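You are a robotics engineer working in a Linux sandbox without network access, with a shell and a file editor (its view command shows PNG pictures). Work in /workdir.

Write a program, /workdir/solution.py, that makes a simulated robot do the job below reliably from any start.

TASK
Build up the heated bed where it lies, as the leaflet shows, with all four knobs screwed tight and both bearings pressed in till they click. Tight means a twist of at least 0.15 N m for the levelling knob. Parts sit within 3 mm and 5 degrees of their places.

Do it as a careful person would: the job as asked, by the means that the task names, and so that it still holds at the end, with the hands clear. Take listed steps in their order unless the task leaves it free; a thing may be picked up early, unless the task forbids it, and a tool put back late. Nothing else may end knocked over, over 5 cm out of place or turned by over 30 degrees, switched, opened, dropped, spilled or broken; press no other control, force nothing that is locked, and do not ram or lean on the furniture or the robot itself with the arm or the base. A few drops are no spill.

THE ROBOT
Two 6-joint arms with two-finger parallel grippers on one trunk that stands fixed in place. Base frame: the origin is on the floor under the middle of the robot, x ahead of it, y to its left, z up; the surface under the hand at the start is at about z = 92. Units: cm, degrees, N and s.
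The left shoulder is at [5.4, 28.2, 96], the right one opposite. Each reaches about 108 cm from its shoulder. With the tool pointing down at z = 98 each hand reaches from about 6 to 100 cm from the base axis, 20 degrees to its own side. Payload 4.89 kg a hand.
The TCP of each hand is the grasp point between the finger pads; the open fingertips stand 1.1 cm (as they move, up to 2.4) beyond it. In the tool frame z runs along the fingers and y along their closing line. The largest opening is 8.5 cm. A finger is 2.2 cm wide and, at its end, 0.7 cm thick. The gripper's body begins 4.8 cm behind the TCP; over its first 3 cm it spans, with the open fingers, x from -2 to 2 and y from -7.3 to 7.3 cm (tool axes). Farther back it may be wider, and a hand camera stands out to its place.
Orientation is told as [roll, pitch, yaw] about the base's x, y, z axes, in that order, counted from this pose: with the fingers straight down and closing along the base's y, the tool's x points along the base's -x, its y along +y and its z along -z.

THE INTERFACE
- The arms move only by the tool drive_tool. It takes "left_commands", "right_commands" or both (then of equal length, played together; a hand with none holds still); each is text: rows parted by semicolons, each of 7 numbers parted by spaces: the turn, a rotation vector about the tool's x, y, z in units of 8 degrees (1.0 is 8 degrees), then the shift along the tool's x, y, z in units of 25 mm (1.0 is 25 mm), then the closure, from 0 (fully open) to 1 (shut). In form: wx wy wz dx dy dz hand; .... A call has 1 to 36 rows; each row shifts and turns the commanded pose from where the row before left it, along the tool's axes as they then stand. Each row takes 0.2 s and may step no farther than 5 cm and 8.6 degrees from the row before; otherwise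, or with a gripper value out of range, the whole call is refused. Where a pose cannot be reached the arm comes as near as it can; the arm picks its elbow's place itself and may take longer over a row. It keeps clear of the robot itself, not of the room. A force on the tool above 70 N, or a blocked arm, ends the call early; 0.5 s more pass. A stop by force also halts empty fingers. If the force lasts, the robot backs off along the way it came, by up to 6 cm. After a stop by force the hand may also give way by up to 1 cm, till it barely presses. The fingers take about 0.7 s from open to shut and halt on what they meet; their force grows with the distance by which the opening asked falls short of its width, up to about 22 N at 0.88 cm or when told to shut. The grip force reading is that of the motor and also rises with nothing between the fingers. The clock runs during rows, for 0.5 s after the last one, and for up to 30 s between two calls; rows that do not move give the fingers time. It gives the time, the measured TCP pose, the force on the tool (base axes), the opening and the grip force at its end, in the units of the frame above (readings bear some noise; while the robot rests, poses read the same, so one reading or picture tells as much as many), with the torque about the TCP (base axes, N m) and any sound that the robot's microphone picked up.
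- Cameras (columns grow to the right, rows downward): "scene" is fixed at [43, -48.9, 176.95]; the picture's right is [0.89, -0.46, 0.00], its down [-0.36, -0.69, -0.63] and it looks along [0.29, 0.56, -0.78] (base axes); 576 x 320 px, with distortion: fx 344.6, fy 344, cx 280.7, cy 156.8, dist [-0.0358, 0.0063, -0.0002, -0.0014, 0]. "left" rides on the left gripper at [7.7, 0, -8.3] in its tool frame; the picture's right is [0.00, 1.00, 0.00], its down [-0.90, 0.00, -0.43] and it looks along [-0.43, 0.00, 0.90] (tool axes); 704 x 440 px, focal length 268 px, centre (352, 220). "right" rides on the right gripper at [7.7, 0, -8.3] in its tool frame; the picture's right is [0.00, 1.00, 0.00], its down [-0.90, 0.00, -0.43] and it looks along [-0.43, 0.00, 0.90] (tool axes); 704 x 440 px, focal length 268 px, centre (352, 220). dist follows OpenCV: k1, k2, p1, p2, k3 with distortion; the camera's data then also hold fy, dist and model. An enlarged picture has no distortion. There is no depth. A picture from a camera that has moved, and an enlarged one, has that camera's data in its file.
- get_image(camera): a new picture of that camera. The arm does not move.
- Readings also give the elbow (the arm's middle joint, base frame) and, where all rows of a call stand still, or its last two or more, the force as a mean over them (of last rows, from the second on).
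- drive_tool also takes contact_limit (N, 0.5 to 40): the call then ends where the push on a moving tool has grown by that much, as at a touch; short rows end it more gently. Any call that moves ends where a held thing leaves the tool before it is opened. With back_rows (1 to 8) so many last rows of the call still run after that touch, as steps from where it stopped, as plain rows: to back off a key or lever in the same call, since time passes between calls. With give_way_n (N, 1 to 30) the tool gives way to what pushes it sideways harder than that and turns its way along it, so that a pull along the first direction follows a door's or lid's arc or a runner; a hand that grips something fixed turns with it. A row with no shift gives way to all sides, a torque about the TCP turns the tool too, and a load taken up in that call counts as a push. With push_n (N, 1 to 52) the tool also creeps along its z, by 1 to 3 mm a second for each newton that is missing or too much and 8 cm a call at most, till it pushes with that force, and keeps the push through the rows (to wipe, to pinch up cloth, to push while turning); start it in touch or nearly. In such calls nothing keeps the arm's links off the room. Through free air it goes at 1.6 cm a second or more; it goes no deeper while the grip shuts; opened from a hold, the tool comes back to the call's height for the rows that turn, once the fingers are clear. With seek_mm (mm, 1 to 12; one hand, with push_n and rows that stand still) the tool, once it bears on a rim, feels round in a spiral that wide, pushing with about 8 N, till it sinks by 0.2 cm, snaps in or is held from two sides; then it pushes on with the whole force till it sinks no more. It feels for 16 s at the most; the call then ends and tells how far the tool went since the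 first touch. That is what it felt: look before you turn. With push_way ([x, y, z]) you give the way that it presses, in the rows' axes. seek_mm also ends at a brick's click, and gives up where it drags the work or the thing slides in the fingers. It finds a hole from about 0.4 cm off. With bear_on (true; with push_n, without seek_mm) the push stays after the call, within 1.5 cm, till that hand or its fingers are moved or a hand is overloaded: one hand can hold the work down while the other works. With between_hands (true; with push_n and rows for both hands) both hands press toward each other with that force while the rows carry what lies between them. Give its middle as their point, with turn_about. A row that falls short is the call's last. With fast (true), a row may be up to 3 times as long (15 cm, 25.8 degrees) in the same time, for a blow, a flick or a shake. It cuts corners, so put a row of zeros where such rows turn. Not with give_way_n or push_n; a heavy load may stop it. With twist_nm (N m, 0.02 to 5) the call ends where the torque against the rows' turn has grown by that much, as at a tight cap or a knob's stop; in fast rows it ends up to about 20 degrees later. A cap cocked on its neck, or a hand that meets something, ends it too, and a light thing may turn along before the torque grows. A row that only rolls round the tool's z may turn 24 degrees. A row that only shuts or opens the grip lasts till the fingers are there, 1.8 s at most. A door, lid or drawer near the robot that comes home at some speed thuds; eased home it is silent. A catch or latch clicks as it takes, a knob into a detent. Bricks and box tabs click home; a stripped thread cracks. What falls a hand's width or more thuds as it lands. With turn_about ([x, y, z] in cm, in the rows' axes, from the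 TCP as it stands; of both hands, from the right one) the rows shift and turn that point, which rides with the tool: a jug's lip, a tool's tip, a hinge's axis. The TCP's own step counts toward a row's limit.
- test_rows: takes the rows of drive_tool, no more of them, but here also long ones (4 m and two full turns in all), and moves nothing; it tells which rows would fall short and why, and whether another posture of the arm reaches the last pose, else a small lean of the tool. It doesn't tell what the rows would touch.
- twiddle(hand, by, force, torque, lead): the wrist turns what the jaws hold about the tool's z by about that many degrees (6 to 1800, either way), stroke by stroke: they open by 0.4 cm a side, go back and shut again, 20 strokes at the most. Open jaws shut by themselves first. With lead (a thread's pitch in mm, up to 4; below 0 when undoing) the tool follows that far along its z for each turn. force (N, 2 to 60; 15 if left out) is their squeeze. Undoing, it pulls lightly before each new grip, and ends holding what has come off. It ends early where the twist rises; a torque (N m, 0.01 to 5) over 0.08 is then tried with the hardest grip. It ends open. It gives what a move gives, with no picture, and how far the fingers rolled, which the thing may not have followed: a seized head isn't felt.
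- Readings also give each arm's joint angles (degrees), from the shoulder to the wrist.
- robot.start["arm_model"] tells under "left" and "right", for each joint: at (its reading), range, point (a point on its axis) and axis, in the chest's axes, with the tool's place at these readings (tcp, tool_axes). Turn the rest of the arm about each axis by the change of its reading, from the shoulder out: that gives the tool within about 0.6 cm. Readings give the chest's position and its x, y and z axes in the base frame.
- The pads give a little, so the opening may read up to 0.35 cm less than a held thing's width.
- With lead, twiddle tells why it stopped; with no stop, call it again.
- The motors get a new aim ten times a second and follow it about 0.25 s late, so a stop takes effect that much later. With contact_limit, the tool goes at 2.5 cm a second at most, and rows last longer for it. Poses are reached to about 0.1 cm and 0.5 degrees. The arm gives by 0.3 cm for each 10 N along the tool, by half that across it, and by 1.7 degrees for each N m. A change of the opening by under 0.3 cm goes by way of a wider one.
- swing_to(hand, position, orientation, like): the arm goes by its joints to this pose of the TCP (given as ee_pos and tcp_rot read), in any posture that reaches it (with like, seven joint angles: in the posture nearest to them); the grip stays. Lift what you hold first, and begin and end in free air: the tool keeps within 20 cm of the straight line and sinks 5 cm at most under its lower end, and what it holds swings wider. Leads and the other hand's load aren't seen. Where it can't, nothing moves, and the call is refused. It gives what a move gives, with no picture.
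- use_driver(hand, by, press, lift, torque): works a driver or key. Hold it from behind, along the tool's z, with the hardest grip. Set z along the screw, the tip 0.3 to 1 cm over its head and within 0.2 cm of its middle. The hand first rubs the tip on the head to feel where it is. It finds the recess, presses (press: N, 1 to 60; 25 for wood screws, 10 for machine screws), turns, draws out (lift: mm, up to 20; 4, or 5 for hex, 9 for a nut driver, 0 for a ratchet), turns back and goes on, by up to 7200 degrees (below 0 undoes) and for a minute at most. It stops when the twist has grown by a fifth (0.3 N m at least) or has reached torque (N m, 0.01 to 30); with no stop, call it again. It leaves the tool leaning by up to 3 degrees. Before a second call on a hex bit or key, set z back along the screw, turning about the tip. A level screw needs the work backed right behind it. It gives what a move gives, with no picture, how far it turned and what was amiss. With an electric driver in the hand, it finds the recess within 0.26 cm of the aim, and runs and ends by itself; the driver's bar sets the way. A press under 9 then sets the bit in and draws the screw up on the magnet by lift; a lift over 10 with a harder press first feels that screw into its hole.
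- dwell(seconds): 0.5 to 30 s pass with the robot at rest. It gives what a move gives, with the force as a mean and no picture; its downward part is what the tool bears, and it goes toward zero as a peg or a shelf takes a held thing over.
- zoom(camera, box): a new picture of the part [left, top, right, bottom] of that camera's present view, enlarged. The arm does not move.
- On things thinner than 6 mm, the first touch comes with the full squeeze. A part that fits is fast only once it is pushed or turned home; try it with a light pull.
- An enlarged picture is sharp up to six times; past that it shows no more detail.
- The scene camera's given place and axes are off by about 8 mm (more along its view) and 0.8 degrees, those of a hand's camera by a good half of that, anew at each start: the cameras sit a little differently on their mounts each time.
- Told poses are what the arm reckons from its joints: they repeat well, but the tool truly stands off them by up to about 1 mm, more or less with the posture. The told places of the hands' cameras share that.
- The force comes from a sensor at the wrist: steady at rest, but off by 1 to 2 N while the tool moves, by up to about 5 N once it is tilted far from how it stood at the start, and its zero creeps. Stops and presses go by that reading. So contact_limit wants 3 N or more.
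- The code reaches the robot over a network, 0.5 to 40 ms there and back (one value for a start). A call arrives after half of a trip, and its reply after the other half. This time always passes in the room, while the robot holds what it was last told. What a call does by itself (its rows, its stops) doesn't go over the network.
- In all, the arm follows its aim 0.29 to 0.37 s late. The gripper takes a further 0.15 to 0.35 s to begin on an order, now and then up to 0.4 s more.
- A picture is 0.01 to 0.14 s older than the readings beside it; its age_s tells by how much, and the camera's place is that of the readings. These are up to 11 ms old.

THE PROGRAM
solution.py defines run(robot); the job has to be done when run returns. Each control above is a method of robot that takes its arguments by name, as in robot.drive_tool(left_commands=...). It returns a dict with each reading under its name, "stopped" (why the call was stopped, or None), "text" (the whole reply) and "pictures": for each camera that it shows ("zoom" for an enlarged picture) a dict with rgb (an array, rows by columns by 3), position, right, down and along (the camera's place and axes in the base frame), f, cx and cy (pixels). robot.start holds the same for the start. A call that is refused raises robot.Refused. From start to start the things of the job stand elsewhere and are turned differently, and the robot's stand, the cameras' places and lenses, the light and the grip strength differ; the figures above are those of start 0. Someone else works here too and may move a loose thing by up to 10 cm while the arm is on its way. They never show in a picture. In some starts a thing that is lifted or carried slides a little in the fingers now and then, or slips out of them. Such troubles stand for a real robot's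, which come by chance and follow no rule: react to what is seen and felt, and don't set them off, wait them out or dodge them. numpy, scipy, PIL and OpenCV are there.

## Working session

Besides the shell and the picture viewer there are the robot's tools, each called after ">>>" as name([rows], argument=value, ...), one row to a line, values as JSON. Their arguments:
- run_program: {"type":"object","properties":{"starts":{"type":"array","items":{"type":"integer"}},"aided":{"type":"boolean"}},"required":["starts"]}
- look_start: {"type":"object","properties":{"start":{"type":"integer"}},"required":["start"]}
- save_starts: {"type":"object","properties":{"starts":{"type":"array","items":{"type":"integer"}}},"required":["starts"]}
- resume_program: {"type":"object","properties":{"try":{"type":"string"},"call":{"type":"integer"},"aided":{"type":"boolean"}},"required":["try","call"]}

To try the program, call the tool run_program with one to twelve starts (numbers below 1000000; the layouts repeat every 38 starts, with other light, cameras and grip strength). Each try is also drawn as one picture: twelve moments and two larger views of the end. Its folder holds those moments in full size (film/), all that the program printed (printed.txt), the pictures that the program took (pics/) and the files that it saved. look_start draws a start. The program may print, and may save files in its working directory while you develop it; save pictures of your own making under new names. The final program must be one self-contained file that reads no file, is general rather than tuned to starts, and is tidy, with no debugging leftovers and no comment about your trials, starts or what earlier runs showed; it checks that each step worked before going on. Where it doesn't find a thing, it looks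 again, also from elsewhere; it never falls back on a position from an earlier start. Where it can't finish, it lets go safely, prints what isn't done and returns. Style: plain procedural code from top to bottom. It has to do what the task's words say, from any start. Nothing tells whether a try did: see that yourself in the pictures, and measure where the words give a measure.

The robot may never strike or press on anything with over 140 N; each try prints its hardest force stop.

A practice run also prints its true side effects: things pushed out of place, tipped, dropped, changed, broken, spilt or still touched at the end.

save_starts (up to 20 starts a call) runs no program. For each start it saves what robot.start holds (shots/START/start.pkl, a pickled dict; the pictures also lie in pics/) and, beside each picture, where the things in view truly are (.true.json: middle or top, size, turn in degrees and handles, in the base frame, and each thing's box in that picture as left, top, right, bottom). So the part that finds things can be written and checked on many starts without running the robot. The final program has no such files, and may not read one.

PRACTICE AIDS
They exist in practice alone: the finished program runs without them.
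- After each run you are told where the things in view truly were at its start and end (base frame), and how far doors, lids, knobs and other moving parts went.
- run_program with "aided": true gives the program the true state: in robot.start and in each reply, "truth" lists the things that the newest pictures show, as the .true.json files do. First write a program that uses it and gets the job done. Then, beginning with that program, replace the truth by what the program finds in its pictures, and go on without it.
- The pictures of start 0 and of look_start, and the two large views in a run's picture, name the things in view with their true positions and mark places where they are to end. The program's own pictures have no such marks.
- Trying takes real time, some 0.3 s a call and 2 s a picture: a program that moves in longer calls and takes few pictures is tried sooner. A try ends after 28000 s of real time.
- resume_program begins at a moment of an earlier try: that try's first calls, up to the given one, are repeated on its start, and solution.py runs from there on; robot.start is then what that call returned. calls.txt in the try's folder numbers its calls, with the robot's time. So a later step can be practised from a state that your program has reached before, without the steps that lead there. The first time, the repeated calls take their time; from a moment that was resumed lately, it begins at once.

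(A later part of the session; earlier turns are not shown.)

```bash
cd /workdir; cat dev/p3_vision.py
```

```text
# ---------------------------------------------------------------- pictures

LIKELY, SURE = 0.5, 0.7  # agreements of a fitted outline with the pictures
FINE = (0.18, 0.15, 0.12, 0.1, 0.1)  # how far (cm) edges are sought, round by round, from a close guess
TINT = 3 * np.eye(3) - 2 / 3  # makes a change of hue count more than one of brightness


def as_picture(shot, hand):
    """A picture ready for use. hidden marks pixels to leave out; roof tells under what height each sees nothing."""
    axes = np.stack([shot["right"], shot["down"], shot["along"]], axis=1)
    smooth = cv2.GaussianBlur(shot["rgb"].astype(np.float32) / 255, (0, 0), 0.7)
    return Record(hand=hand, told=(np.array(shot["position"]), axes), f=shot["f"],
                  centre=np.array([shot["cx"], shot["cy"]]) - 0.5, rgb=smooth,
                  hsv=cv2.cvtColor(smooth, cv2.COLOR_RGB2HSV), masks={},
                  hidden=np.zeros(smooth.shape[:2], np.uint8), roof=np.zeros(smooth.shape[:2], np.float32))


def camera(picture):
    return compose(picture.told, now.mount[picture.hand])


def project(picture, points):
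    seen = placed(inverse(camera(picture)), points)
    return seen[..., :2] / np.maximum(seen[..., 2:], 0.5) * picture.f + picture.centre


def rays(picture, pixels):
    flat = (pixels - picture.centre) / picture.f
    return unit(np.concatenate([flat, np.ones_like(flat[..., :1])], axis=-1) @ camera(picture)[1].T)


def on_level(picture, pixels, z):
    """Where the pixels' rays meet the level z."""
    origin, way = camera(picture)[0], rays(picture, pixels)
    return origin + way * (z - origin[2]) / np.minimum(way[..., 2:], -0.02)


def pixels_per_cm(picture, point):
    return picture.f / max(placed(inverse(camera(picture)), point)[2], 0.5)


def colour_mask(picture, colour):
    """For each pixel, from 0 to 1, how well it has this colour."""
    if colour not in picture.masks:
        hue, saturation, value = np.moveaxis(picture.hsv, 2, 0)
        picture.masks[colour] = (np.clip((colour[1] - abs(wrap(hue - colour[0]))) / 6 + 0.5, 0, 1)
                                 * np.clip((saturation - colour[2]) / 0.14 + 0.5, 0, 1)
                                 * np.clip(value * saturation / 0.04 - 1, 0, 1))
    return picture.masks[colour]


def solids(part, pose):
    return [placed(pose, piece) for piece in part.pieces + part.plain]


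def covered(picture, pieces):
    """The pixels that these convex pieces cover."""
    mask = np.zeros(picture.rgb.shape[:2], np.uint8)
    for corners in pieces:
        pixels = np.round(project(picture, corners.reshape(-1, 3))).astype(np.int32)
        cv2.fillConvexPoly(mask, cv2.convexHull(pixels), 1)
    return mask


def disc(cm):
    """A round window of this width at 5 pixels a cm."""
    return cv2.getStructuringElement(cv2.MORPH_ELLIPSE, (int(5 * cm) | 1,) * 2)


def mask_of(picture, things):
    """The pixels that these things cover, with a little to spare."""
    pieces = [piece for thing in things for piece in solids(thing.part, thing.pose)]
    return cv2.dilate(covered(picture, pieces), disc(picture.f / 220))


def sample(image, pixels):
    grid = pixels.astype(np.float32)
    return cv2.remap(image, grid[..., 0], grid[..., 1], cv2.INTER_LINEAR, borderMode=cv2.BORDER_REPLICATE)


# ---------------------------------------------------------------- fitting shapes to edges

def trace(picture, corners, spacing):
    """Points along a closed convex line in space, with their pixels and outward normals."""
    pixels = project(picture, corners)
    sides = np.roll(pixels, -1, axis=0) - pixels
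    lengths = np.linalg.norm(sides, axis=1) + 1e-9
    ends = np.cumsum(lengths)
    count = int(np.clip(ends[-1] / spacing, 8, 600))
    along = (np.arange(count) + 0.5) / count * ends[-1]
    k = np.searchsorted(ends, along)
    points = np.roll(corners, -1, axis=0)[k]
    points += (corners[k] - points) * ((ends[k] - along) / lengths[k])[:, None]
    normals = sides[k, ::-1] * [1, -1] / lengths[k, None]
    at = project(picture, points)
    return points, at, normals * np.sign(np.sum(normals * (at - pixels.mean(0))))


def outline(picture, part, pose, spacing=6):
    """The part's outline and hole rims, as far as they show: points, pixels, normals, which of them
    lie on a rim, and the count to judge them by, which is more than theirs where most are hidden."""
    filled = np.zeros_like(picture.hidden)
    lines = []
    for piece in part.pieces:
        corners = placed(pose, piece)
        pixels = project(picture, corners).astype(np.float32)
        hull = cv2.convexHull(pixels, returnPoints=False)[:, 0]
        cv2.fillConvexPoly(filled, np.round(pixels[hull]).astype(np.int32), 1)
        lines.append(trace(picture, corners[hull], spacing))
    points, at, normals = (np.vstack(column) for column in zip(*lines))
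    free = sample(filled, (at + 2.5 * normals)[None])[0] == 0
    lines = [(points[free], at[free], normals[free])]
    for middle, way, radius in part.holes:
        if unit(camera(picture)[0] - placed(pose, middle)) @ pose[1] @ way > 0.3:
            rim = middle + ring(radius, 0) @ turn(lean_vector(way), 1).T
            points, at, normals = trace(picture, placed(pose, rim), spacing * 0.7)
            lines.append((points, at, -normals))
    points, at, normals = (np.vstack(column) for column in zip(*lines))
    on_rim = np.arange(len(at)) >= free.sum()
    in_frame = np.all((at > 4) & (at + 5 < filled.shape[::-1]), axis=1)
    beside = (at + 2.5 * normals)[None]
    shown = in_frame & (sample(picture.hidden, beside)[0] == 0) & (sample(picture.roof, beside)[0] < points[:, 2])
    expected = 0.55 * (in_frame.sum() if part is BED else len(at))
    return points[shown], at[shown], normals[shown], on_rim[shown], max(shown.sum(), expected, 15)


def edge_gaps(picture, part, pose, reach):
    """Seeks the edge across each outline point. Gives the points, the edges' planes as seen from
    the camera, how far out the edges lie (cm) and their weights, which add up to 1 if all are clear."""
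    points, at, normals, on_rim, count = outline(picture, part, pose)
    if len(at) == 0:
        return points, points, np.zeros(0), np.zeros(0)
    scale = pixels_per_cm(picture, placed(pose, part.middle))
    span = max(reach * scale, 2.5)
    steps = np.arange(-int(span) - 5, int(span) + 6.0)
    across = at[:, None] + steps[:, None] * normals[:, None]
    slope = gaussian_filter1d(np.sqrt(sample(picture.rgb, across)), 1.0, axis=1, order=1)
    slope = 1.5 * (slope - gaussian_filter1d(slope, 2.5, axis=1))
    strength = np.linalg.norm(slope @ TINT, axis=2)
    if part.colour:
        fall = -gaussian_filter1d(sample(colour_mask(picture, part.colour), across), 2.0, axis=1, order=1)
        strength *= np.clip(fall / 0.1, 0, 1)
    strength[on_rim] = np.maximum(-slope[on_rim].sum(axis=2), 0) * 0.6
    best = np.argmax(np.sqrt(strength) * (1 - 0.5 * (steps / span) ** 2) * (abs(steps) <= span), axis=1)
    best = np.clip(best, 1, len(steps) - 2)
    before, peak, after = (strength[np.arange(len(at)), best + k] for k in (-1, 0, 1))
    offset = steps[best] + np.clip(0.5 * (before - after) / np.minimum(before - 2 * peak + after, -1e-6), -1, 1)
    edge = at + offset[:, None] * normals
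    planes = unit(np.cross(rays(picture, edge), rays(picture, edge + normals[:, ::-1] * [1, -1])))
    planes *= np.sign(np.sum(planes * rays(picture, edge + normals), axis=1))[:, None]
    gaps = np.sum(planes * (camera(picture)[0] - points), axis=1)
    return points, planes, gaps, np.clip(peak / 0.015 - 0.4, 0, 1) / count


def trust(part, gaps, clear, reach):
    """Weights for edge gaps: strays count little, and one picture as much as some 20 clean points."""
    spread = max(part.rough, reach / 3)
    return 20 * clear / (spread ** 2 + gaps ** 2)


def agreement(pictures, part, pose):
    """The share of the part's outline that lies on a clear edge."""
    shares = []
    for picture in pictures:
        _, _, gaps, clear = edge_gaps(picture, part, pose, 0.2)
        shares.append(np.sum(clear * np.exp(-(gaps / (0.03 + part.rough)) ** 2 / 2)))
    return float(np.mean(shares))


def paleness(picture, part, pose):
    """From 0 to 1, how well the inside of the outline suits a pale part: colourless, unprinted, bright, shaded."""
    step = 0.25 * pixels_per_cm(picture, placed(pose, part.middle))
    inside = cv2.erode(covered(picture, solids(part, pose)), disc(step / 5)) > picture.hidden
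    inside &= picture.roof < placed(pose, part.middle)[2]
    if inside.sum() < 20:
        return 0
    grey = np.sqrt(picture.rgb.mean(axis=2))
    top = np.percentile(grey[inside], 80)
    ends = project(picture, placed(pose, np.outer((0, 1), np.eye(3)[np.argmax(np.ptp(part.points, axis=0))])))
    at = np.argwhere(inside)[None, ::12, ::-1]
    before, here, after = (sample(grey, at + k * step * unit(ends[1] - ends[0])) for k in (-1, 0, 1))
    printed = np.mean(np.minimum(before, after) - here > 0.2 * top)
    coloured, dark = np.mean(picture.hsv[..., 1][inside] > 0.3), np.mean(grey[inside] < 0.6 * top)
    brightness, contrast = top / np.percentile(grey, 70), np.std(grey[inside]) / top
    return np.prod(np.clip([2 - coloured / 0.3, 2 - printed / 0.035, 2 - dark / 0.25,
                            1 + 5 * (brightness - part.shine[0]), contrast / part.shine[1]], 0, 1))


def likeness(pictures, part, pose):
    """The outline's agreement with the pictures, lessened where a pale part's inside looks wrong."""
    inside = np.mean([paleness(picture, part, pose) for picture in pictures]) if part.shine else 1
    return float(agreement(pictures, part, pose) * inside)


def fit(pictures, part, pose, give=(1, 1, 1, 30, 30, 30), axes=np.eye(3), reaches=(0.5, 0.3, 0.2, 0.12, 0.1, 0.1)):
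    """Draws the pose onto the edges; give tells how far it may shift (cm) and turn (degrees) on the axes."""
    stiffness = 1 / np.r_[give[:3], np.radians(give[3:])] ** 2
    moved = np.zeros(6)
    for reach in reaches:
        middle = placed(pose, part.middle)
        normal, right = np.diag(stiffness), -stiffness * moved
        for picture in pictures:
            points, planes, gaps, clear = edge_gaps(picture, part, pose, reach)
            rows = np.c_[planes @ axes, np.cross(points - middle, planes) @ axes]
            weighted = rows.T * trust(part, gaps, clear, reach)
            normal, right = normal + weighted @ rows, right + weighted @ gaps
        step = np.linalg.solve(normal, right)
        moved += step
        R = turn(axes @ step[3:], np.degrees(1)) @ pose[1]
        pose = middle + axes @ step[:3] - R @ part.middle, R
    return pose


def nudged(pose, axes):
    """The pose and its neighbours along these axes, as first guesses that get past highlights and shadows."""
    return [pose] + [shifted(pose, step * axis) for axis in axes for step in (-0.5, -0.25, 0.25, 0.5)]


def best_fit(pictures, part, guesses, judge=agreement, **options):
    """Fits from each guess; the best pose and its score."""
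    poses = [fit(pictures, part, guess, **options) for guess in guesses]
    scores = [judge(pictures, part, pose) for pose in poses]
    return poses[int(np.argmax(scores))], max(scores)


def fit_mount(pictures, bed, height_give):
    """Finds how one hand's camera really sits, and the bed, from several views of the bed."""
    hand = pictures[0].hand
    stiffness = 1 / np.r_[[0.7] * 3, [0.015] * 3, 5, 5, height_give, 0.001, 0.001, 0.2] ** 2
    moved = np.zeros(12)
    for reach in (1.2, 0.8, 0.5, 0.3, 0.2, 0.12, 0.1, 0.1):
        normal, right = np.diag(stiffness), -stiffness * moved
        for picture in pictures:
            origin, axes = camera(picture)
            points, planes, gaps, clear = edge_gaps(picture, BED, bed, reach)
            rows = np.c_[-planes @ axes, np.cross(planes, points - origin) @ axes,
                         planes, np.cross(points - bed[0], planes)]
            weighted = rows.T * trust(BED, gaps, clear, reach) * 5
            normal, right = normal + weighted @ rows, right + weighted @ gaps
        step = np.linalg.solve(normal, right)
        moved += step
        now.mount[hand] = compose(now.mount[hand], (step[:3], turn(step[3:6], np.degrees(1))))
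        bed = bed[0] + step[6:9], turn(UP, np.degrees(step[11])) @ bed[1]
    return bed


# ---------------------------------------------------------------- telling how a part lies

def attitudes(part):
    """The ways in which the part may lie, roughly."""
    def tipped(axis, leans, step, span=360):
        return [turn(UP, yaw) @ turn(axis, by) for by in leans for yaw in range(0, span, step)]

    if part is BRACKET:
        return tipped(AHEAD, (0, 90, -90), 15) + tipped(LEFT, (22, -22, 90, 152), 15)
    if part is PLATE:
        return tipped(UP, (0,), 10, 180) + tipped(AHEAD, (15,), 15) + tipped(LEFT, (15,), 15)
    if part is BEARING:
        return tipped(UP, (0,), 10, 180)
    if part is KNOB:
        return tipped(AHEAD, (0, 180), 360) + tipped(AHEAD, (30, 90), 45)
    return [np.eye(3)] + tipped(AHEAD, (90,), 30, 180)


def plainest(part, pose):
    """The same pose, with the part's symmetry used up so that it is as near upright as can be."""
    R = pose[1]
    if part is BEARING:
        across = unit(np.cross(R[:, 1], UP))
        R = np.stack([across, R[:, 1], np.cross(across, R[:, 1])], axis=1)
    elif part is KNOB or part in SPACERS:
        up = R[:, 2] if part is KNOB or R[2, 2] >= 0 else -R[:, 2]
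        R = turn(UP, heading(up)) @ turn(LEFT, np.linalg.norm(lean_vector(up)))
    return placed(pose, part.middle) - R @ part.middle, R


def edge_maps(picture, part, shrink, margin):
    """For twelve outward directions, small pictures of where such an edge lies near."""
    image = colour_mask(picture, part.colour) if part.colour else np.sqrt(picture.rgb) @ TINT.astype(np.float32)
    small = cv2.resize(image, None, fx=1 / shrink, fy=1 / shrink, interpolation=cv2.INTER_AREA)
    gx, gy = (np.atleast_3d(cv2.Sobel(small, cv2.CV_32F, *order)) / 8 for order in ((1, 0), (0, 1)))
    size = np.sqrt(np.sum(gx ** 2 + gy ** 2, axis=2)) + 1e-6
    maps = []
    for angle in np.radians(np.arange(12) * 30):
        slope = gx * np.cos(angle) + gy * np.sin(angle)
        along = np.maximum(-slope[..., 0], 0) if part.colour else np.linalg.norm(slope, axis=2)
        strength = (along / size) ** 8 * size / (size + (0.1 if part.colour else 0.04))
        near = cv2.GaussianBlur(cv2.dilate(strength.astype(np.float32), np.ones((2, 2))), (0, 0), 1.0)
        maps.append(np.pad(near, margin))
    return np.lib.stride_tricks.sliding_window_view(np.array(maps), (2 * margin + 1,) * 2, axis=(1, 2))


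def crossing(lines, near):
    """The point nearest to the lines (origin, direction), held loosely at a rough place."""
    normal, right = 0.02 * np.eye(3), 0.02 * near
    for origin, way in lines:
        across = np.eye(3) - np.outer(way, way)
        normal, right = normal + across, right + across @ origin
    return np.linalg.solve(normal, right)


def right_way_round(pictures, pose):
    """A knob's pose, turned over where the face in best view belies it: the hub's side shows brass."""
    wheel = placed(pose, 0.9 * UP)
    facing, picture = max(((unit(camera(picture)[0] - wheel) @ pose[1][:, 2], picture) for picture in pictures),
                          key=lambda entry: abs(entry[0]))
    around_hole = project(picture, placed(pose, ring(0.5, 0.9 + 0.6 * np.sign(facing))))
    brass = sample(colour_mask(picture, BRASS), around_hole[None]).mean()
    if abs(facing) < 0.4 or (brass > 0.25) == (facing < 0):
        return pose
    return fit(pictures, KNOB, compose(pose, (1.8 * UP, turn(AHEAD, 180))), reaches=FINE)


def find_pose(pictures, part, near, hunches=()):
    """How the part lies within 2 or 3 cm of this point: the pose and its agreement with the pictures."""
    margin = 16 if part.colour else 24
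    shrinks = [max(pixels_per_cm(picture, near) / 8, 1) for picture in pictures]
    maps = [edge_maps(picture, part, shrink, margin) for picture, shrink in zip(pictures, shrinks)]
    guesses = []
    for R in attitudes(part):
        score, lines = 0, []
        for picture, shrink, windows in zip(pictures, shrinks, maps):
            _, at, normals, _, count = outline(picture, part, (near - R @ part.middle, R), 2 * shrink)
            u, v = np.minimum(at / shrink, np.array(windows.shape[2:0:-1]) - 1).astype(int).T
            total = windows[np.round(heading(normals.T) / 30).astype(int) % 12, v, u].sum(axis=0) / count
            shift = np.array(np.unravel_index(total.argmax(), total.shape))[::-1] - margin
            score += total.max()
            lines.append((camera(picture)[0], rays(picture, project(picture, near) + shift * shrink)))
        guesses.append((score, (crossing(lines, near) - R @ part.middle, R)))
    guesses.sort(key=lambda guess: -guess[0])
    guesses = [pose for _, pose in guesses[:8 if part.colour else 14]] + list(hunches)
    pose, score = best_fit(pictures, part, guesses, likeness, reaches=(0.35, 0.3, 0.2, 0.2, 0.12, 0.1, 0.1))
    for _ in range(3):
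        before = score
        pose, score = best_fit(pictures, part, nudged(pose, np.eye(3)), likeness, reaches=FINE)
        if score < before + 0.03:
            break
    return plainest(part, right_way_round(pictures, pose) if part is KNOB else pose), score


# ---------------------------------------------------------------- spotting things in a wide picture

NEARBY, FARTHEST = 13, 24  # how far off the board parts are laid out, and how far off they are sought


def from_above(picture, z):
    """The table as this picture shows it, seen from above at 5 pixels a cm, and each pixel's place."""
    x, y = np.meshgrid(np.arange(35, 108, 0.2), np.arange(-80, 80, 0.2))
    places = np.dstack([x, y, np.full_like(x, z)])
    pixels = project(picture, places)
    shown = np.all((pixels >= 0) & (pixels < picture.rgb.shape[1::-1]), axis=2)
    shown &= np.linalg.norm(places - camera(picture)[0], axis=2) < 68
    return pixels, places, shown


def find_bed(picture):
    """The rough pose of a red square of the bed's size, or None."""
    pixels, places, shown = from_above(picture, TABLE_Z + BOARD_THICK + BED_THICK)
    hue, saturation, value = np.moveaxis(picture.hsv, 2, 0)
    redness = sample(colour_mask(picture, BED.colour) * saturation * value, pixels) * shown
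    red = (redness > 0.5 * np.sort(redness, axis=None)[-2000]).astype(np.uint8)
    for contour in cv2.findContours(cv2.morphologyEx(red, cv2.MORPH_CLOSE, disc(2)), cv2.RETR_EXTERNAL,
                                    cv2.CHAIN_APPROX_SIMPLE)[0]:
        (u, v), size, angle = cv2.minAreaRect(contour)
        if 5 * 14 < min(size) and max(size) < 5 * 18.5 and cv2.contourArea(contour) > 0.6 * size[0] * size[1]:
            return places[int(v), int(u)], turn(UP, (angle + 45) % 90 - 45)
    return None


def terminals_shine(picture, bed):
    """How white the picture is where a bed at this pose has its terminals."""
    tops = np.array([[terminal.mean(axis=0) + (0, dy, 0.2) for terminal in TERMINALS] for dy in (-0.25, 0.25)])
    return sample(picture.rgb, project(picture, placed(bed, tops)))[..., 1].mean()


def on_leaflet(y, up):
    """Places on the leaflet, which leans back from just behind the board; up counts from the bed."""
    return placed(now.bed, np.stack(np.broadcast_arrays(16 + 0.58 * up, y, up), axis=-1))


def leaflet_edge(picture):
    """How far the leaflet's paper reaches to the side of this picture's hand."""
    y, up = np.meshgrid(np.arange(0, 30, 0.25) * SIDE[picture.hand], np.arange(2, 9, 0.25))
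    white = np.percentile(sample(picture.rgb, project(picture, on_leaflet(y, up))).min(axis=2), 75, axis=0)
    return y[0][white > 0.7 * white.max()][-1]


def off_board(places):
    """How far beside or behind the board these places lie."""
    x, y, _ = np.moveaxis(placed(inverse(now.bed), places), -1, 0)
    return np.maximum(x - BOARD_HALF[0], abs(y) - BOARD_HALF[1])


def known_things(but=None):
    return [thing for thing in now.things if thing.score > SURE and thing is not but]


def lookalikes(part, but=None):
    """The known things that could be taken for this part."""
    return [thing for thing in known_things(but) if thing.part.colour == part.colour]


def allow_for_others(picture, part, but=None):
    """Marks in the picture what could be taken for this part, and where fitted things may hang over it."""
    picture.hidden |= mask_of(picture, lookalikes(part, but))
    for piece in (piece for thing in now.things if thing.fitted for piece in solids(thing.part, thing.pose)):
        picture.roof = np.maximum(picture.roof, covered(picture, [piece]) * np.float32(piece[:, 2].min() - 0.1))
    return picture


def peaks(weight, places, least, apart):
    """The places of the highest weights, highest first and this far apart."""
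    found = []
    while weight.max() > least and len(found) < 10:
        found.append(places[np.unravel_index(weight.argmax(), weight.shape)])
        weight = weight * (np.linalg.norm(places - found[-1], axis=2) > apart)
    return found


def searchable(picture, part):
    """The view from above, less what is too far off, the leaflet and the known things that could mislead."""
    pixels, places, shown = from_above(picture, now.bed[0][2] + 0.3)
    edges = np.array([[now.leaflet["left"]], [now.leaflet["right"]]])
    fixed = [on_leaflet(edges, np.array([-0.8 if part.shine else 1.8, 28]))]
    others = lookalikes(part)
    if part.shine:
        fixed += [placed(now.bed, piece) for piece in BED_FITTINGS]
        others += [thing for thing in known_things() if not thing.fitted]
    hidden = picture.hidden | mask_of(picture, others) | cv2.dilate(covered(picture, fixed), disc(1))
    return pixels, places, shown & (sample(hidden, pixels) == 0) & (off_board(places) < FARTHEST)


def spots(picture, part):
    """Places that may hold this part: by its colour or, for the pale ones, by a small, sharp, bright patch."""
    pixels, places, shown = searchable(picture, part)
    if part.colour:
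        weight = cv2.GaussianBlur(sample(colour_mask(picture, part.colour), pixels) * shown, (0, 0), 3)
        return peaks(weight, places, 0.42, 8 if part is PLATE else 2.2 * np.ptp(part.points[:, 0]) ** 0.5)
    bright = np.sqrt(sample(picture.rgb, pixels).min(axis=2))
    pale = shown & (sample(picture.hsv, pixels)[..., 1] < 0.35) & (bright > 0.8 * np.percentile(bright[shown], 85))
    patch = np.clip(cv2.morphologyEx(bright, cv2.MORPH_TOPHAT, disc(4)) - 0.03, 0, 0.12) * pale
    gx, gy = (cv2.Sobel(bright, cv2.CV_32F, *order) / 8 * shown for order in ((1, 0), (0, 1)))
    xx, yy, xy = (cv2.GaussianBlur(g, (0, 0), 6) for g in (gx * gx, gy * gy, gx * gy))
    weight = np.maximum(xx * yy - xy * xy, 0) ** 0.25 * np.clip(cv2.GaussianBlur(patch, (0, 0), 3) / 0.02, 0, 1)
    strip = cv2.morphologyEx(cv2.morphologyEx(weight, cv2.MORPH_CLOSE, disc(2)), cv2.MORPH_OPEN, np.ones((45, 1)))
    weight -= 0.7 * np.minimum(strip, weight)
    at_corner = np.all(abs(abs(placed(inverse(now.bed), places)[..., :2]) - BOARD_HALF) < 2.5, axis=2)
    weight[at_corner] *= 0.4
    if now.dropped_at is not None:
        weight *= 1 + 4 / (1 + (np.linalg.norm(places - now.dropped_at, axis=2) / 15) ** 4)
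    return peaks(cv2.GaussianBlur(weight, (0, 0), 2), places, 0.003, 3.5)
```

```bash
cd /workdir; sed -n 1,330p dev/p5_act.py
```

```text
# ---------------------------------------------------------------- moving the working hand

def parking_pose(hand):
    return np.array([42, 40 * SIDE[hand], TABLE_Z + 28]), TOOL_DOWN


def use(hand):
    """Makes this the working hand, once the other one is out of the way."""
    if now.hand != hand:
        travel(parking_pose(now.hand), 8.5)
    now.hand = hand


def lift_needed(poses, width, room):
    """For each pose, by how much it must rise for the hand and its load to have this room."""
    if now.bed is None:
        return np.zeros(len(poses))
    heights = height_map(without=now.held, widen=2.2)
    body = gripper(round(width, 1))
    if now.held:
        body = np.vstack([body, placed(inverse(now.grip), now.held.part.points)])
    return np.array([max(0, room - over(heights, placed(pose, body))) for pose in poses])


def held_pose():
    return compose(tool_pose(now.hand), inverse(now.grip))


def lose_held():
    """Notes that the held thing has left the fingers, so that it is first sought below them."""
    thing, pose = now.held, held_pose()
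    fall = max(over(height_map(without=thing), pose[0][None]), pose[0][2] - now.bed[0][2] - 2.1)
    thing.pose, now.held = shifted(pose, -fall * UP), None
    now.dropped_at = thing.pose[0]
    return thing


def still_held():
    """Checks the fingers' opening."""
    if now.held and abs(opening(now.hand) - now.width) > 0.45:
        raise Trouble(f"the {lose_held().part.name} is not in the fingers")


def go(poses, width=None, **options):
    """Drives through free air, where any stop means trouble."""
    why = drive(now.hand, poses, width, **options)
    if why:
        hold_still(now.hand, 3)
    still_held()
    if why:
        raise Trouble(why)


def travel(goal, width=None, **options):
    """To the goal, over whatever stands in the way; but a load goes round the leaflet's corner, not over it."""
    hand = now.hand
    now.aim[hand] = tool_pose(hand)
    straight = [now.aim[hand]] + path(hand, goal, 2.5 if now.held else 4.5)
    bulge = np.sin(np.linspace(0, np.pi, len(straight)))
    routes = []
    for back in (0, 3, 6, 9, 12) if now.held else (0,):
        poses = [shifted(pose, -back * share * AHEAD) for pose, share in zip(straight, bulge)]
        lifts = maximum_filter1d(lift_needed(poses, max(opening(hand), width or 0), 1.0), 3)
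        routes.append((lifts.max() + 0.3 * back, [shifted(pose, lift * UP) for pose, lift in zip(poses, lifts)]))
    poses = min(routes, key=lambda route: route[0])[1]
    go([within_reach(hand, pose, 0.3) for pose in poses] + [goal] * 3, width, **options)


def settle(goal):
    """To a nearby goal, correcting by the arm's readings."""
    for _ in range(3):
        now.aim[now.hand] = tool_pose(now.hand)
        go([goal] * 2)
        if np.linalg.norm(tool_pose(now.hand)[0] - goal[0]) < 0.04:
            break


def line(start, by, step):
    count = max(1, int(np.ceil(np.linalg.norm(by) / step)))
    return [shifted(start, by * k / count) for k in range(1, count + 1)]


def lower(by, limit, step=0.25):
    """Feels its way along this shift; returns why it stopped, or None."""
    why = drive(now.hand, line(now.aim[now.hand], by, step), contact_limit=limit)
    still_held()
    return why


def rise(by, way=UP):
    poses = line(now.aim[now.hand], by * way, 1.0)
    go([within_reach(now.hand, pose, 0.3) for pose in poses] + [within_reach(now.hand, poses[-1], 0.3)])


def grip_to(width):
    hold_still(now.hand, 1, width)


def push(poses, force, **options):
    """Runs through the poses while pushing straight down."""
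    down = [float(v) for v in -now.aim[now.hand][1][2]]
    drive(now.hand, poses, push_n=force, push_way=down, **options)
    still_held()


# ---------------------------------------------------------------- looking

def look(point=None, size=None):
    """A picture by the working hand: all that it sees, or so many cm around a point."""
    hand = now.hand
    if point is None:
        picture = as_picture(now.robot.get_image(camera=hand)["pictures"][hand], hand)
    else:
        whole = Record(**vars(now.whole[hand]))
        whole.told = compose(tool_pose(hand), now.eye[hand])
        full = np.array(whole.rgb.shape[1::-1])
        half = full / 2 * np.clip(size * pixels_per_cm(whole, point) / full[1], 1 / 6, 1)
        middle = np.clip(project(whole, point), half, full - half)
        corners = [int(v) for v in np.r_[middle - half, middle + half]]
        picture = as_picture(now.robot.zoom(camera=hand, box=corners)["pictures"]["zoom"], hand)
    picture.hidden = covered(picture, fingers(tool_pose(hand), opening(hand) - 0.1))
    return picture


def look_at(part, pose, spare=3.0):
    return look(placed(pose, part.middle), np.ptp(part.points, axis=0).max() + spare)


def view(point, swing, tilt, distance, off=0):
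    """Brings the camera this far from the point, which it then sees off degrees from its middle."""
    hand = now.hand
    eye = now.eye[hand]
    R = tool_axes(heading(point - now.arm[hand].base) + swing, tilt)
    pose = within_reach(hand, (point - R @ (eye[0] + distance * turn(LEFT, -off) @ eye[1][:, 2]), R), 1)
    gently = {"contact_limit": 12} if off_board(point) > NEARBY else {}
    travel(within_reach(hand, shifted(pose, lift_needed([pose], 8.5, 2.0)[0] * UP), 1), 8.5, **gently)


def lookout(hand, ahead, aside):
    """A whole picture from high up, at this offset from the bed."""
    use(hand)
    at = now.bed[0] * (1, 1, 0) + (ahead, aside * SIDE[hand], TABLE_Z + 30)
    travel(within_reach(hand, (at, tool_axes(0, 15)), 1), 8.5)
    return look()


def locate_bed():
    """Seeks the red bed from one place after another, and tells its corners apart by the terminals."""
    for x, y, hand in itertools.product((58, 72, 44), (10, 32), HANDS):
        use(hand)
        travel((np.array([x, y * SIDE[hand], TABLE_Z + 30]), tool_axes(0, 15)), 8.5)
        bed = find_bed(look())
        if bed is None:
            continue
        picture = look(bed[0], 24)
        bed = fit([picture], BED, bed, (2, 2, 0.01, 0.01, 0.01, 10), reaches=(1.5, 1, 0.5, 0.3, 0.2, 0.1))
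        note("bed", bed[0], agreement([picture], BED, bed))  #dbg
        if agreement([picture], BED, bed) > 0.3:
            poses = [spun(bed, bed[0], yaw) for yaw in (0, 90, 180, 270)]
            if now.bed is None:
                now.bed = max(poses, key=lambda pose: terminals_shine(picture, pose))
            move_bed(max(poses, key=lambda pose: pose[1][:, 0] @ now.bed[1][:, 0]))
            now.bed_lost, now.bed_just_found = False, True
            return
    raise Trouble("the heated bed was not found")


def calibrate():
    """Learns how each hand's camera sits from views of the bed, and how wide the leaflet stands."""
    views = {}
    for hand in HANDS:
        whole = lookout(hand, -18, 8)
        views[hand] = [look(now.bed[0], 22)]
        for swing, tilt, distance, off in ((-70, 0, 22, 0), (0, -10, 23, 10), (70, 0, 22, 0), (0, 25, 22, -3)):
            view(now.bed[0], swing, tilt, distance, off)
            views[hand].append(look(now.bed[0], 22))
        views[hand].append(whole)
    off = np.mean([fit_mount(views[hand][:-1], now.bed, 5)[0][2] for hand in HANDS]) - now.bed[0][2]
    level = shifted(now.bed, (off - np.clip(off, -0.2, 0.2)) * UP)
    for hand in HANDS:
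        now.bed = fit_mount(views[hand][:-1], level, 0.001)
        note("calib", hand, now.bed[0], off, now.mount[hand][0], agreement(views[hand][:-1], BED, now.bed))  #dbg
        if agreement(views[hand][:-1], BED, now.bed) < 0.4:
            raise Trouble("the bed's edges were not seen clearly")
        now.leaflet[hand] = leaflet_edge(views[hand][-1])
    note("leaflet", now.leaflet)  #dbg


def middle_of(thing):
    return placed(thing.pose, thing.part.middle)


def missing(part):
    return part.count - sum(thing.part is part for thing in known_things())


def identify(spot, parts):
    """Takes an enlarged picture of the spot and notes which of these parts lies there, if any."""
    picture = allow_for_others(look(spot, 18 if PLATE in parts else 11), parts[0])
    found = [(*find_pose([picture], part, spot), part) for part in parts]
    pose, score, part = max(found, key=lambda entry: entry[1])
    record("identify", [picture], part, pose, score)  #dbg
    new = Record(part=part, pose=pose, score=score, fitted=False, takes=0, turned=0)
    if any(np.linalg.norm((middle_of(new) - place)[:2]) < 3 for place in now.doubted):
        new.score = min(score, SURE)
    rivals = [thing for thing in now.things if thing.part in parts and not thing.fitted
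              and np.linalg.norm((middle_of(thing) - middle_of(new))[:2]) < 1.5]
    least = LIKELY if off_board(spot) < NEARBY else SURE
    if new.score > least and all(thing.score < score for thing in rivals):
        now.things = [thing for thing in now.things if thing not in rivals] + [new]


def survey(offsets):
    """Seeks the parts that are not known for sure, from lookouts at these offsets on both sides of the bed."""
    now.things = known_things()
    for hand, (ahead, aside) in itertools.product(sorted(HANDS, key=lambda hand: hand != now.hand), offsets):
        if all(missing(part) <= 0 for part in PARTS):
            break
        picture = lookout(hand, ahead, aside)
        for parts in ((PLATE,), (KNOB,), (LONG_SPACER,), (SHORT_SPACER,), (BEARING, BRACKET)):
            for spot in spots(picture, parts[0]):
                sought = [part for part in parts if missing(part) > 0]
                if sought and all(np.linalg.norm(middle_of(known) - spot) > 2.8 * bool(known.part.shine)
                                  for known in lookalikes(parts[0])):
                    identify(spot, sought)
    note("survey", " ".join(f"{t.part.name[:3]}{middle_of(t)[:2].round().astype(int)}{t.score:.2f}" for t in now.things if not t.fitted))  #dbg


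def at_rest(pictures, part, pose):
    """The pose made exact where the part plainly stands or lies flat, on the board or the table."""
    middle, R = placed(pose, part.middle), pose[1]
    highest = np.argmax(abs(R[2]))
    tip = lean_vector(R[:, highest] * np.sign(R[2, highest]))
    if np.linalg.norm(tip) > {PLATE: 2.5, BEARING: 25}.get(part, 7):
        return pose
    R = turn(tip, -1) @ R
    flat = middle - R @ part.middle, R
    if part is BEARING:
        flat, score = best_fit(pictures, part, nudged(flat, np.eye(3)), give=(1, 1, 1, 0.01, 0.01, 10), reaches=FINE)
        if score < agreement(pictures, part, pose) - 0.08:
            return pose
    for ground in now.bed[0][2] - np.array([BED_THICK, BED_THICK + BOARD_THICK]):
        gap = ground - placed(flat, part.points)[:, 2].min()
        if -0.14 < gap < 0.25:
            return shifted(flat, gap * UP)
    return flat


def forget(thing):
    """Drops a thing from the list. Whatever looks pale at its place later is not taken for sure."""
    now.things.remove(thing)
    if thing.part.shine:
        now.doubted.append(middle_of(thing))


def examine(thing):
    """Measures how the thing lies, from two or three sides. One that isn't there is forgotten: False."""
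    part, middle = thing.part, middle_of(thing)
    use(min(HANDS, key=lambda hand: np.linalg.norm(middle - now.arm[hand].base) - 6 * (hand == now.hand)))
    pictures = []
    for swing in (-35, 35, 0):
        view(middle, swing, 10 if swing else -15, 23)
        pictures.append(allow_for_others(look(middle, 18 if part is PLATE else 13), part, thing))
        if len(pictures) > 1:
            pose, score = find_pose(pictures, part, middle, nudged(thing.pose, 2 * np.eye(3)))
            record("examine", pictures, part, pose, score)  #dbg
            if score > SURE or score < LIKELY - 0.15:
                break
    if score < LIKELY + (0 if part.colour else 0.1):
        forget(thing)
        return False
    thing.pose, thing.score = at_rest(pictures, part, pose), 1
    return True


def move_bed(bed):
    """Notes the bed's new pose; what is fitted has moved with it."""
    for thing in now.things:
        if thing.fitted:
            thing.pose = compose(compose(bed, inverse(now.bed)), thing.pose)
    now.bed = bed


def see_bed():
    """The bed has some play between its stops: finds where it is now, as the working arm sees it.
    It goes by the bed's edges, but for a bearing by the plate's clips."""
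    if now.held and now.held.part is BEARING:
        part, offset, picture = PLATE, PLATE_SEAT, look(placed(now.bed, PLATE_SEAT + UP), 12)
    else:
        part, offset, picture = BED, 0, look(tool_pose(now.hand)[0] * (0.5, 0.5, 0) + now.bed[0] * (0.5, 0.5, 1), 26)
    in_front = [thing for thing in now.things if thing.fitted and thing.part is not part]
    picture.hidden |= mask_of(picture, in_front + ([Record(part=now.held.part, pose=held_pose())] if now.held else []))
    guess = shifted(now.bed, offset)
    pose, score = best_fit([picture], part, [guess], give=(0.15, 0.15, 0.001, 0.001, 0.001, 0.7),
                           reaches=(0.4, 0.3, 0.2, 0.12, 0.1))
    record("bed", [picture], part, pose, score, guess)  #dbg
    moved, better = best_fit([picture], part, nudged(guess, 4 * np.eye(3)[:2]), give=(3, 3, 0.001, 0.001, 0.001, 5),
                             reaches=(1.2, 0.8, 0.5, 0.3, 0.2, 0.12, 0.1))
    if better > score + 0.15:
        note("   BED MOVED", moved[0] - guess[0], better)  #dbg
        pose, score = moved, better
    if score > 0.2:
        move_bed(shifted(pose, -offset))
    elif not now.bed_just_found:
        now.bed_lost = True
        raise Trouble("the heated bed is not where it was")
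    now.bed_just_found = False


def see_held():
    """Finds how the held thing sits in the fingers by now; if it has slid, then most likely downward."""
    part, guess, axes = now.held.part, held_pose(), tool_pose(now.hand)[1]
    picture = look_at(part, guess, 2.5)
    pose, score = best_fit([picture], part, [guess], give=(0.06, 0.03, 0.15, 0.3, 2, 0.5), axes=axes, reaches=FINE)
    for guesses, give in (([shifted(guess, -depth * UP) for depth in (0.25, 0.5, 0.8)], (0.06, 0.03, 0.15, 0.3, 5, 0.5)),
                          (nudged(guess, axes.T[::2]), (0.3, 0.03, 0.3, 0.3, 15, 0.5))):
        slid, better = best_fit([picture], part, guesses, give=give, axes=axes, reaches=FINE)
        if better > score + 0.08:
            pose, score = slid, better
        if score > LIKELY:
            break
    record("held", [picture], part, pose, score, guess)  #dbg
    if score < LIKELY - 0.15:
        raise Trouble(f"the {part.name} has shifted in the fingers")
    now.grip = compose(inverse(pose), tool_pose(now.hand))


def sits_at(part, pose, seat):
```

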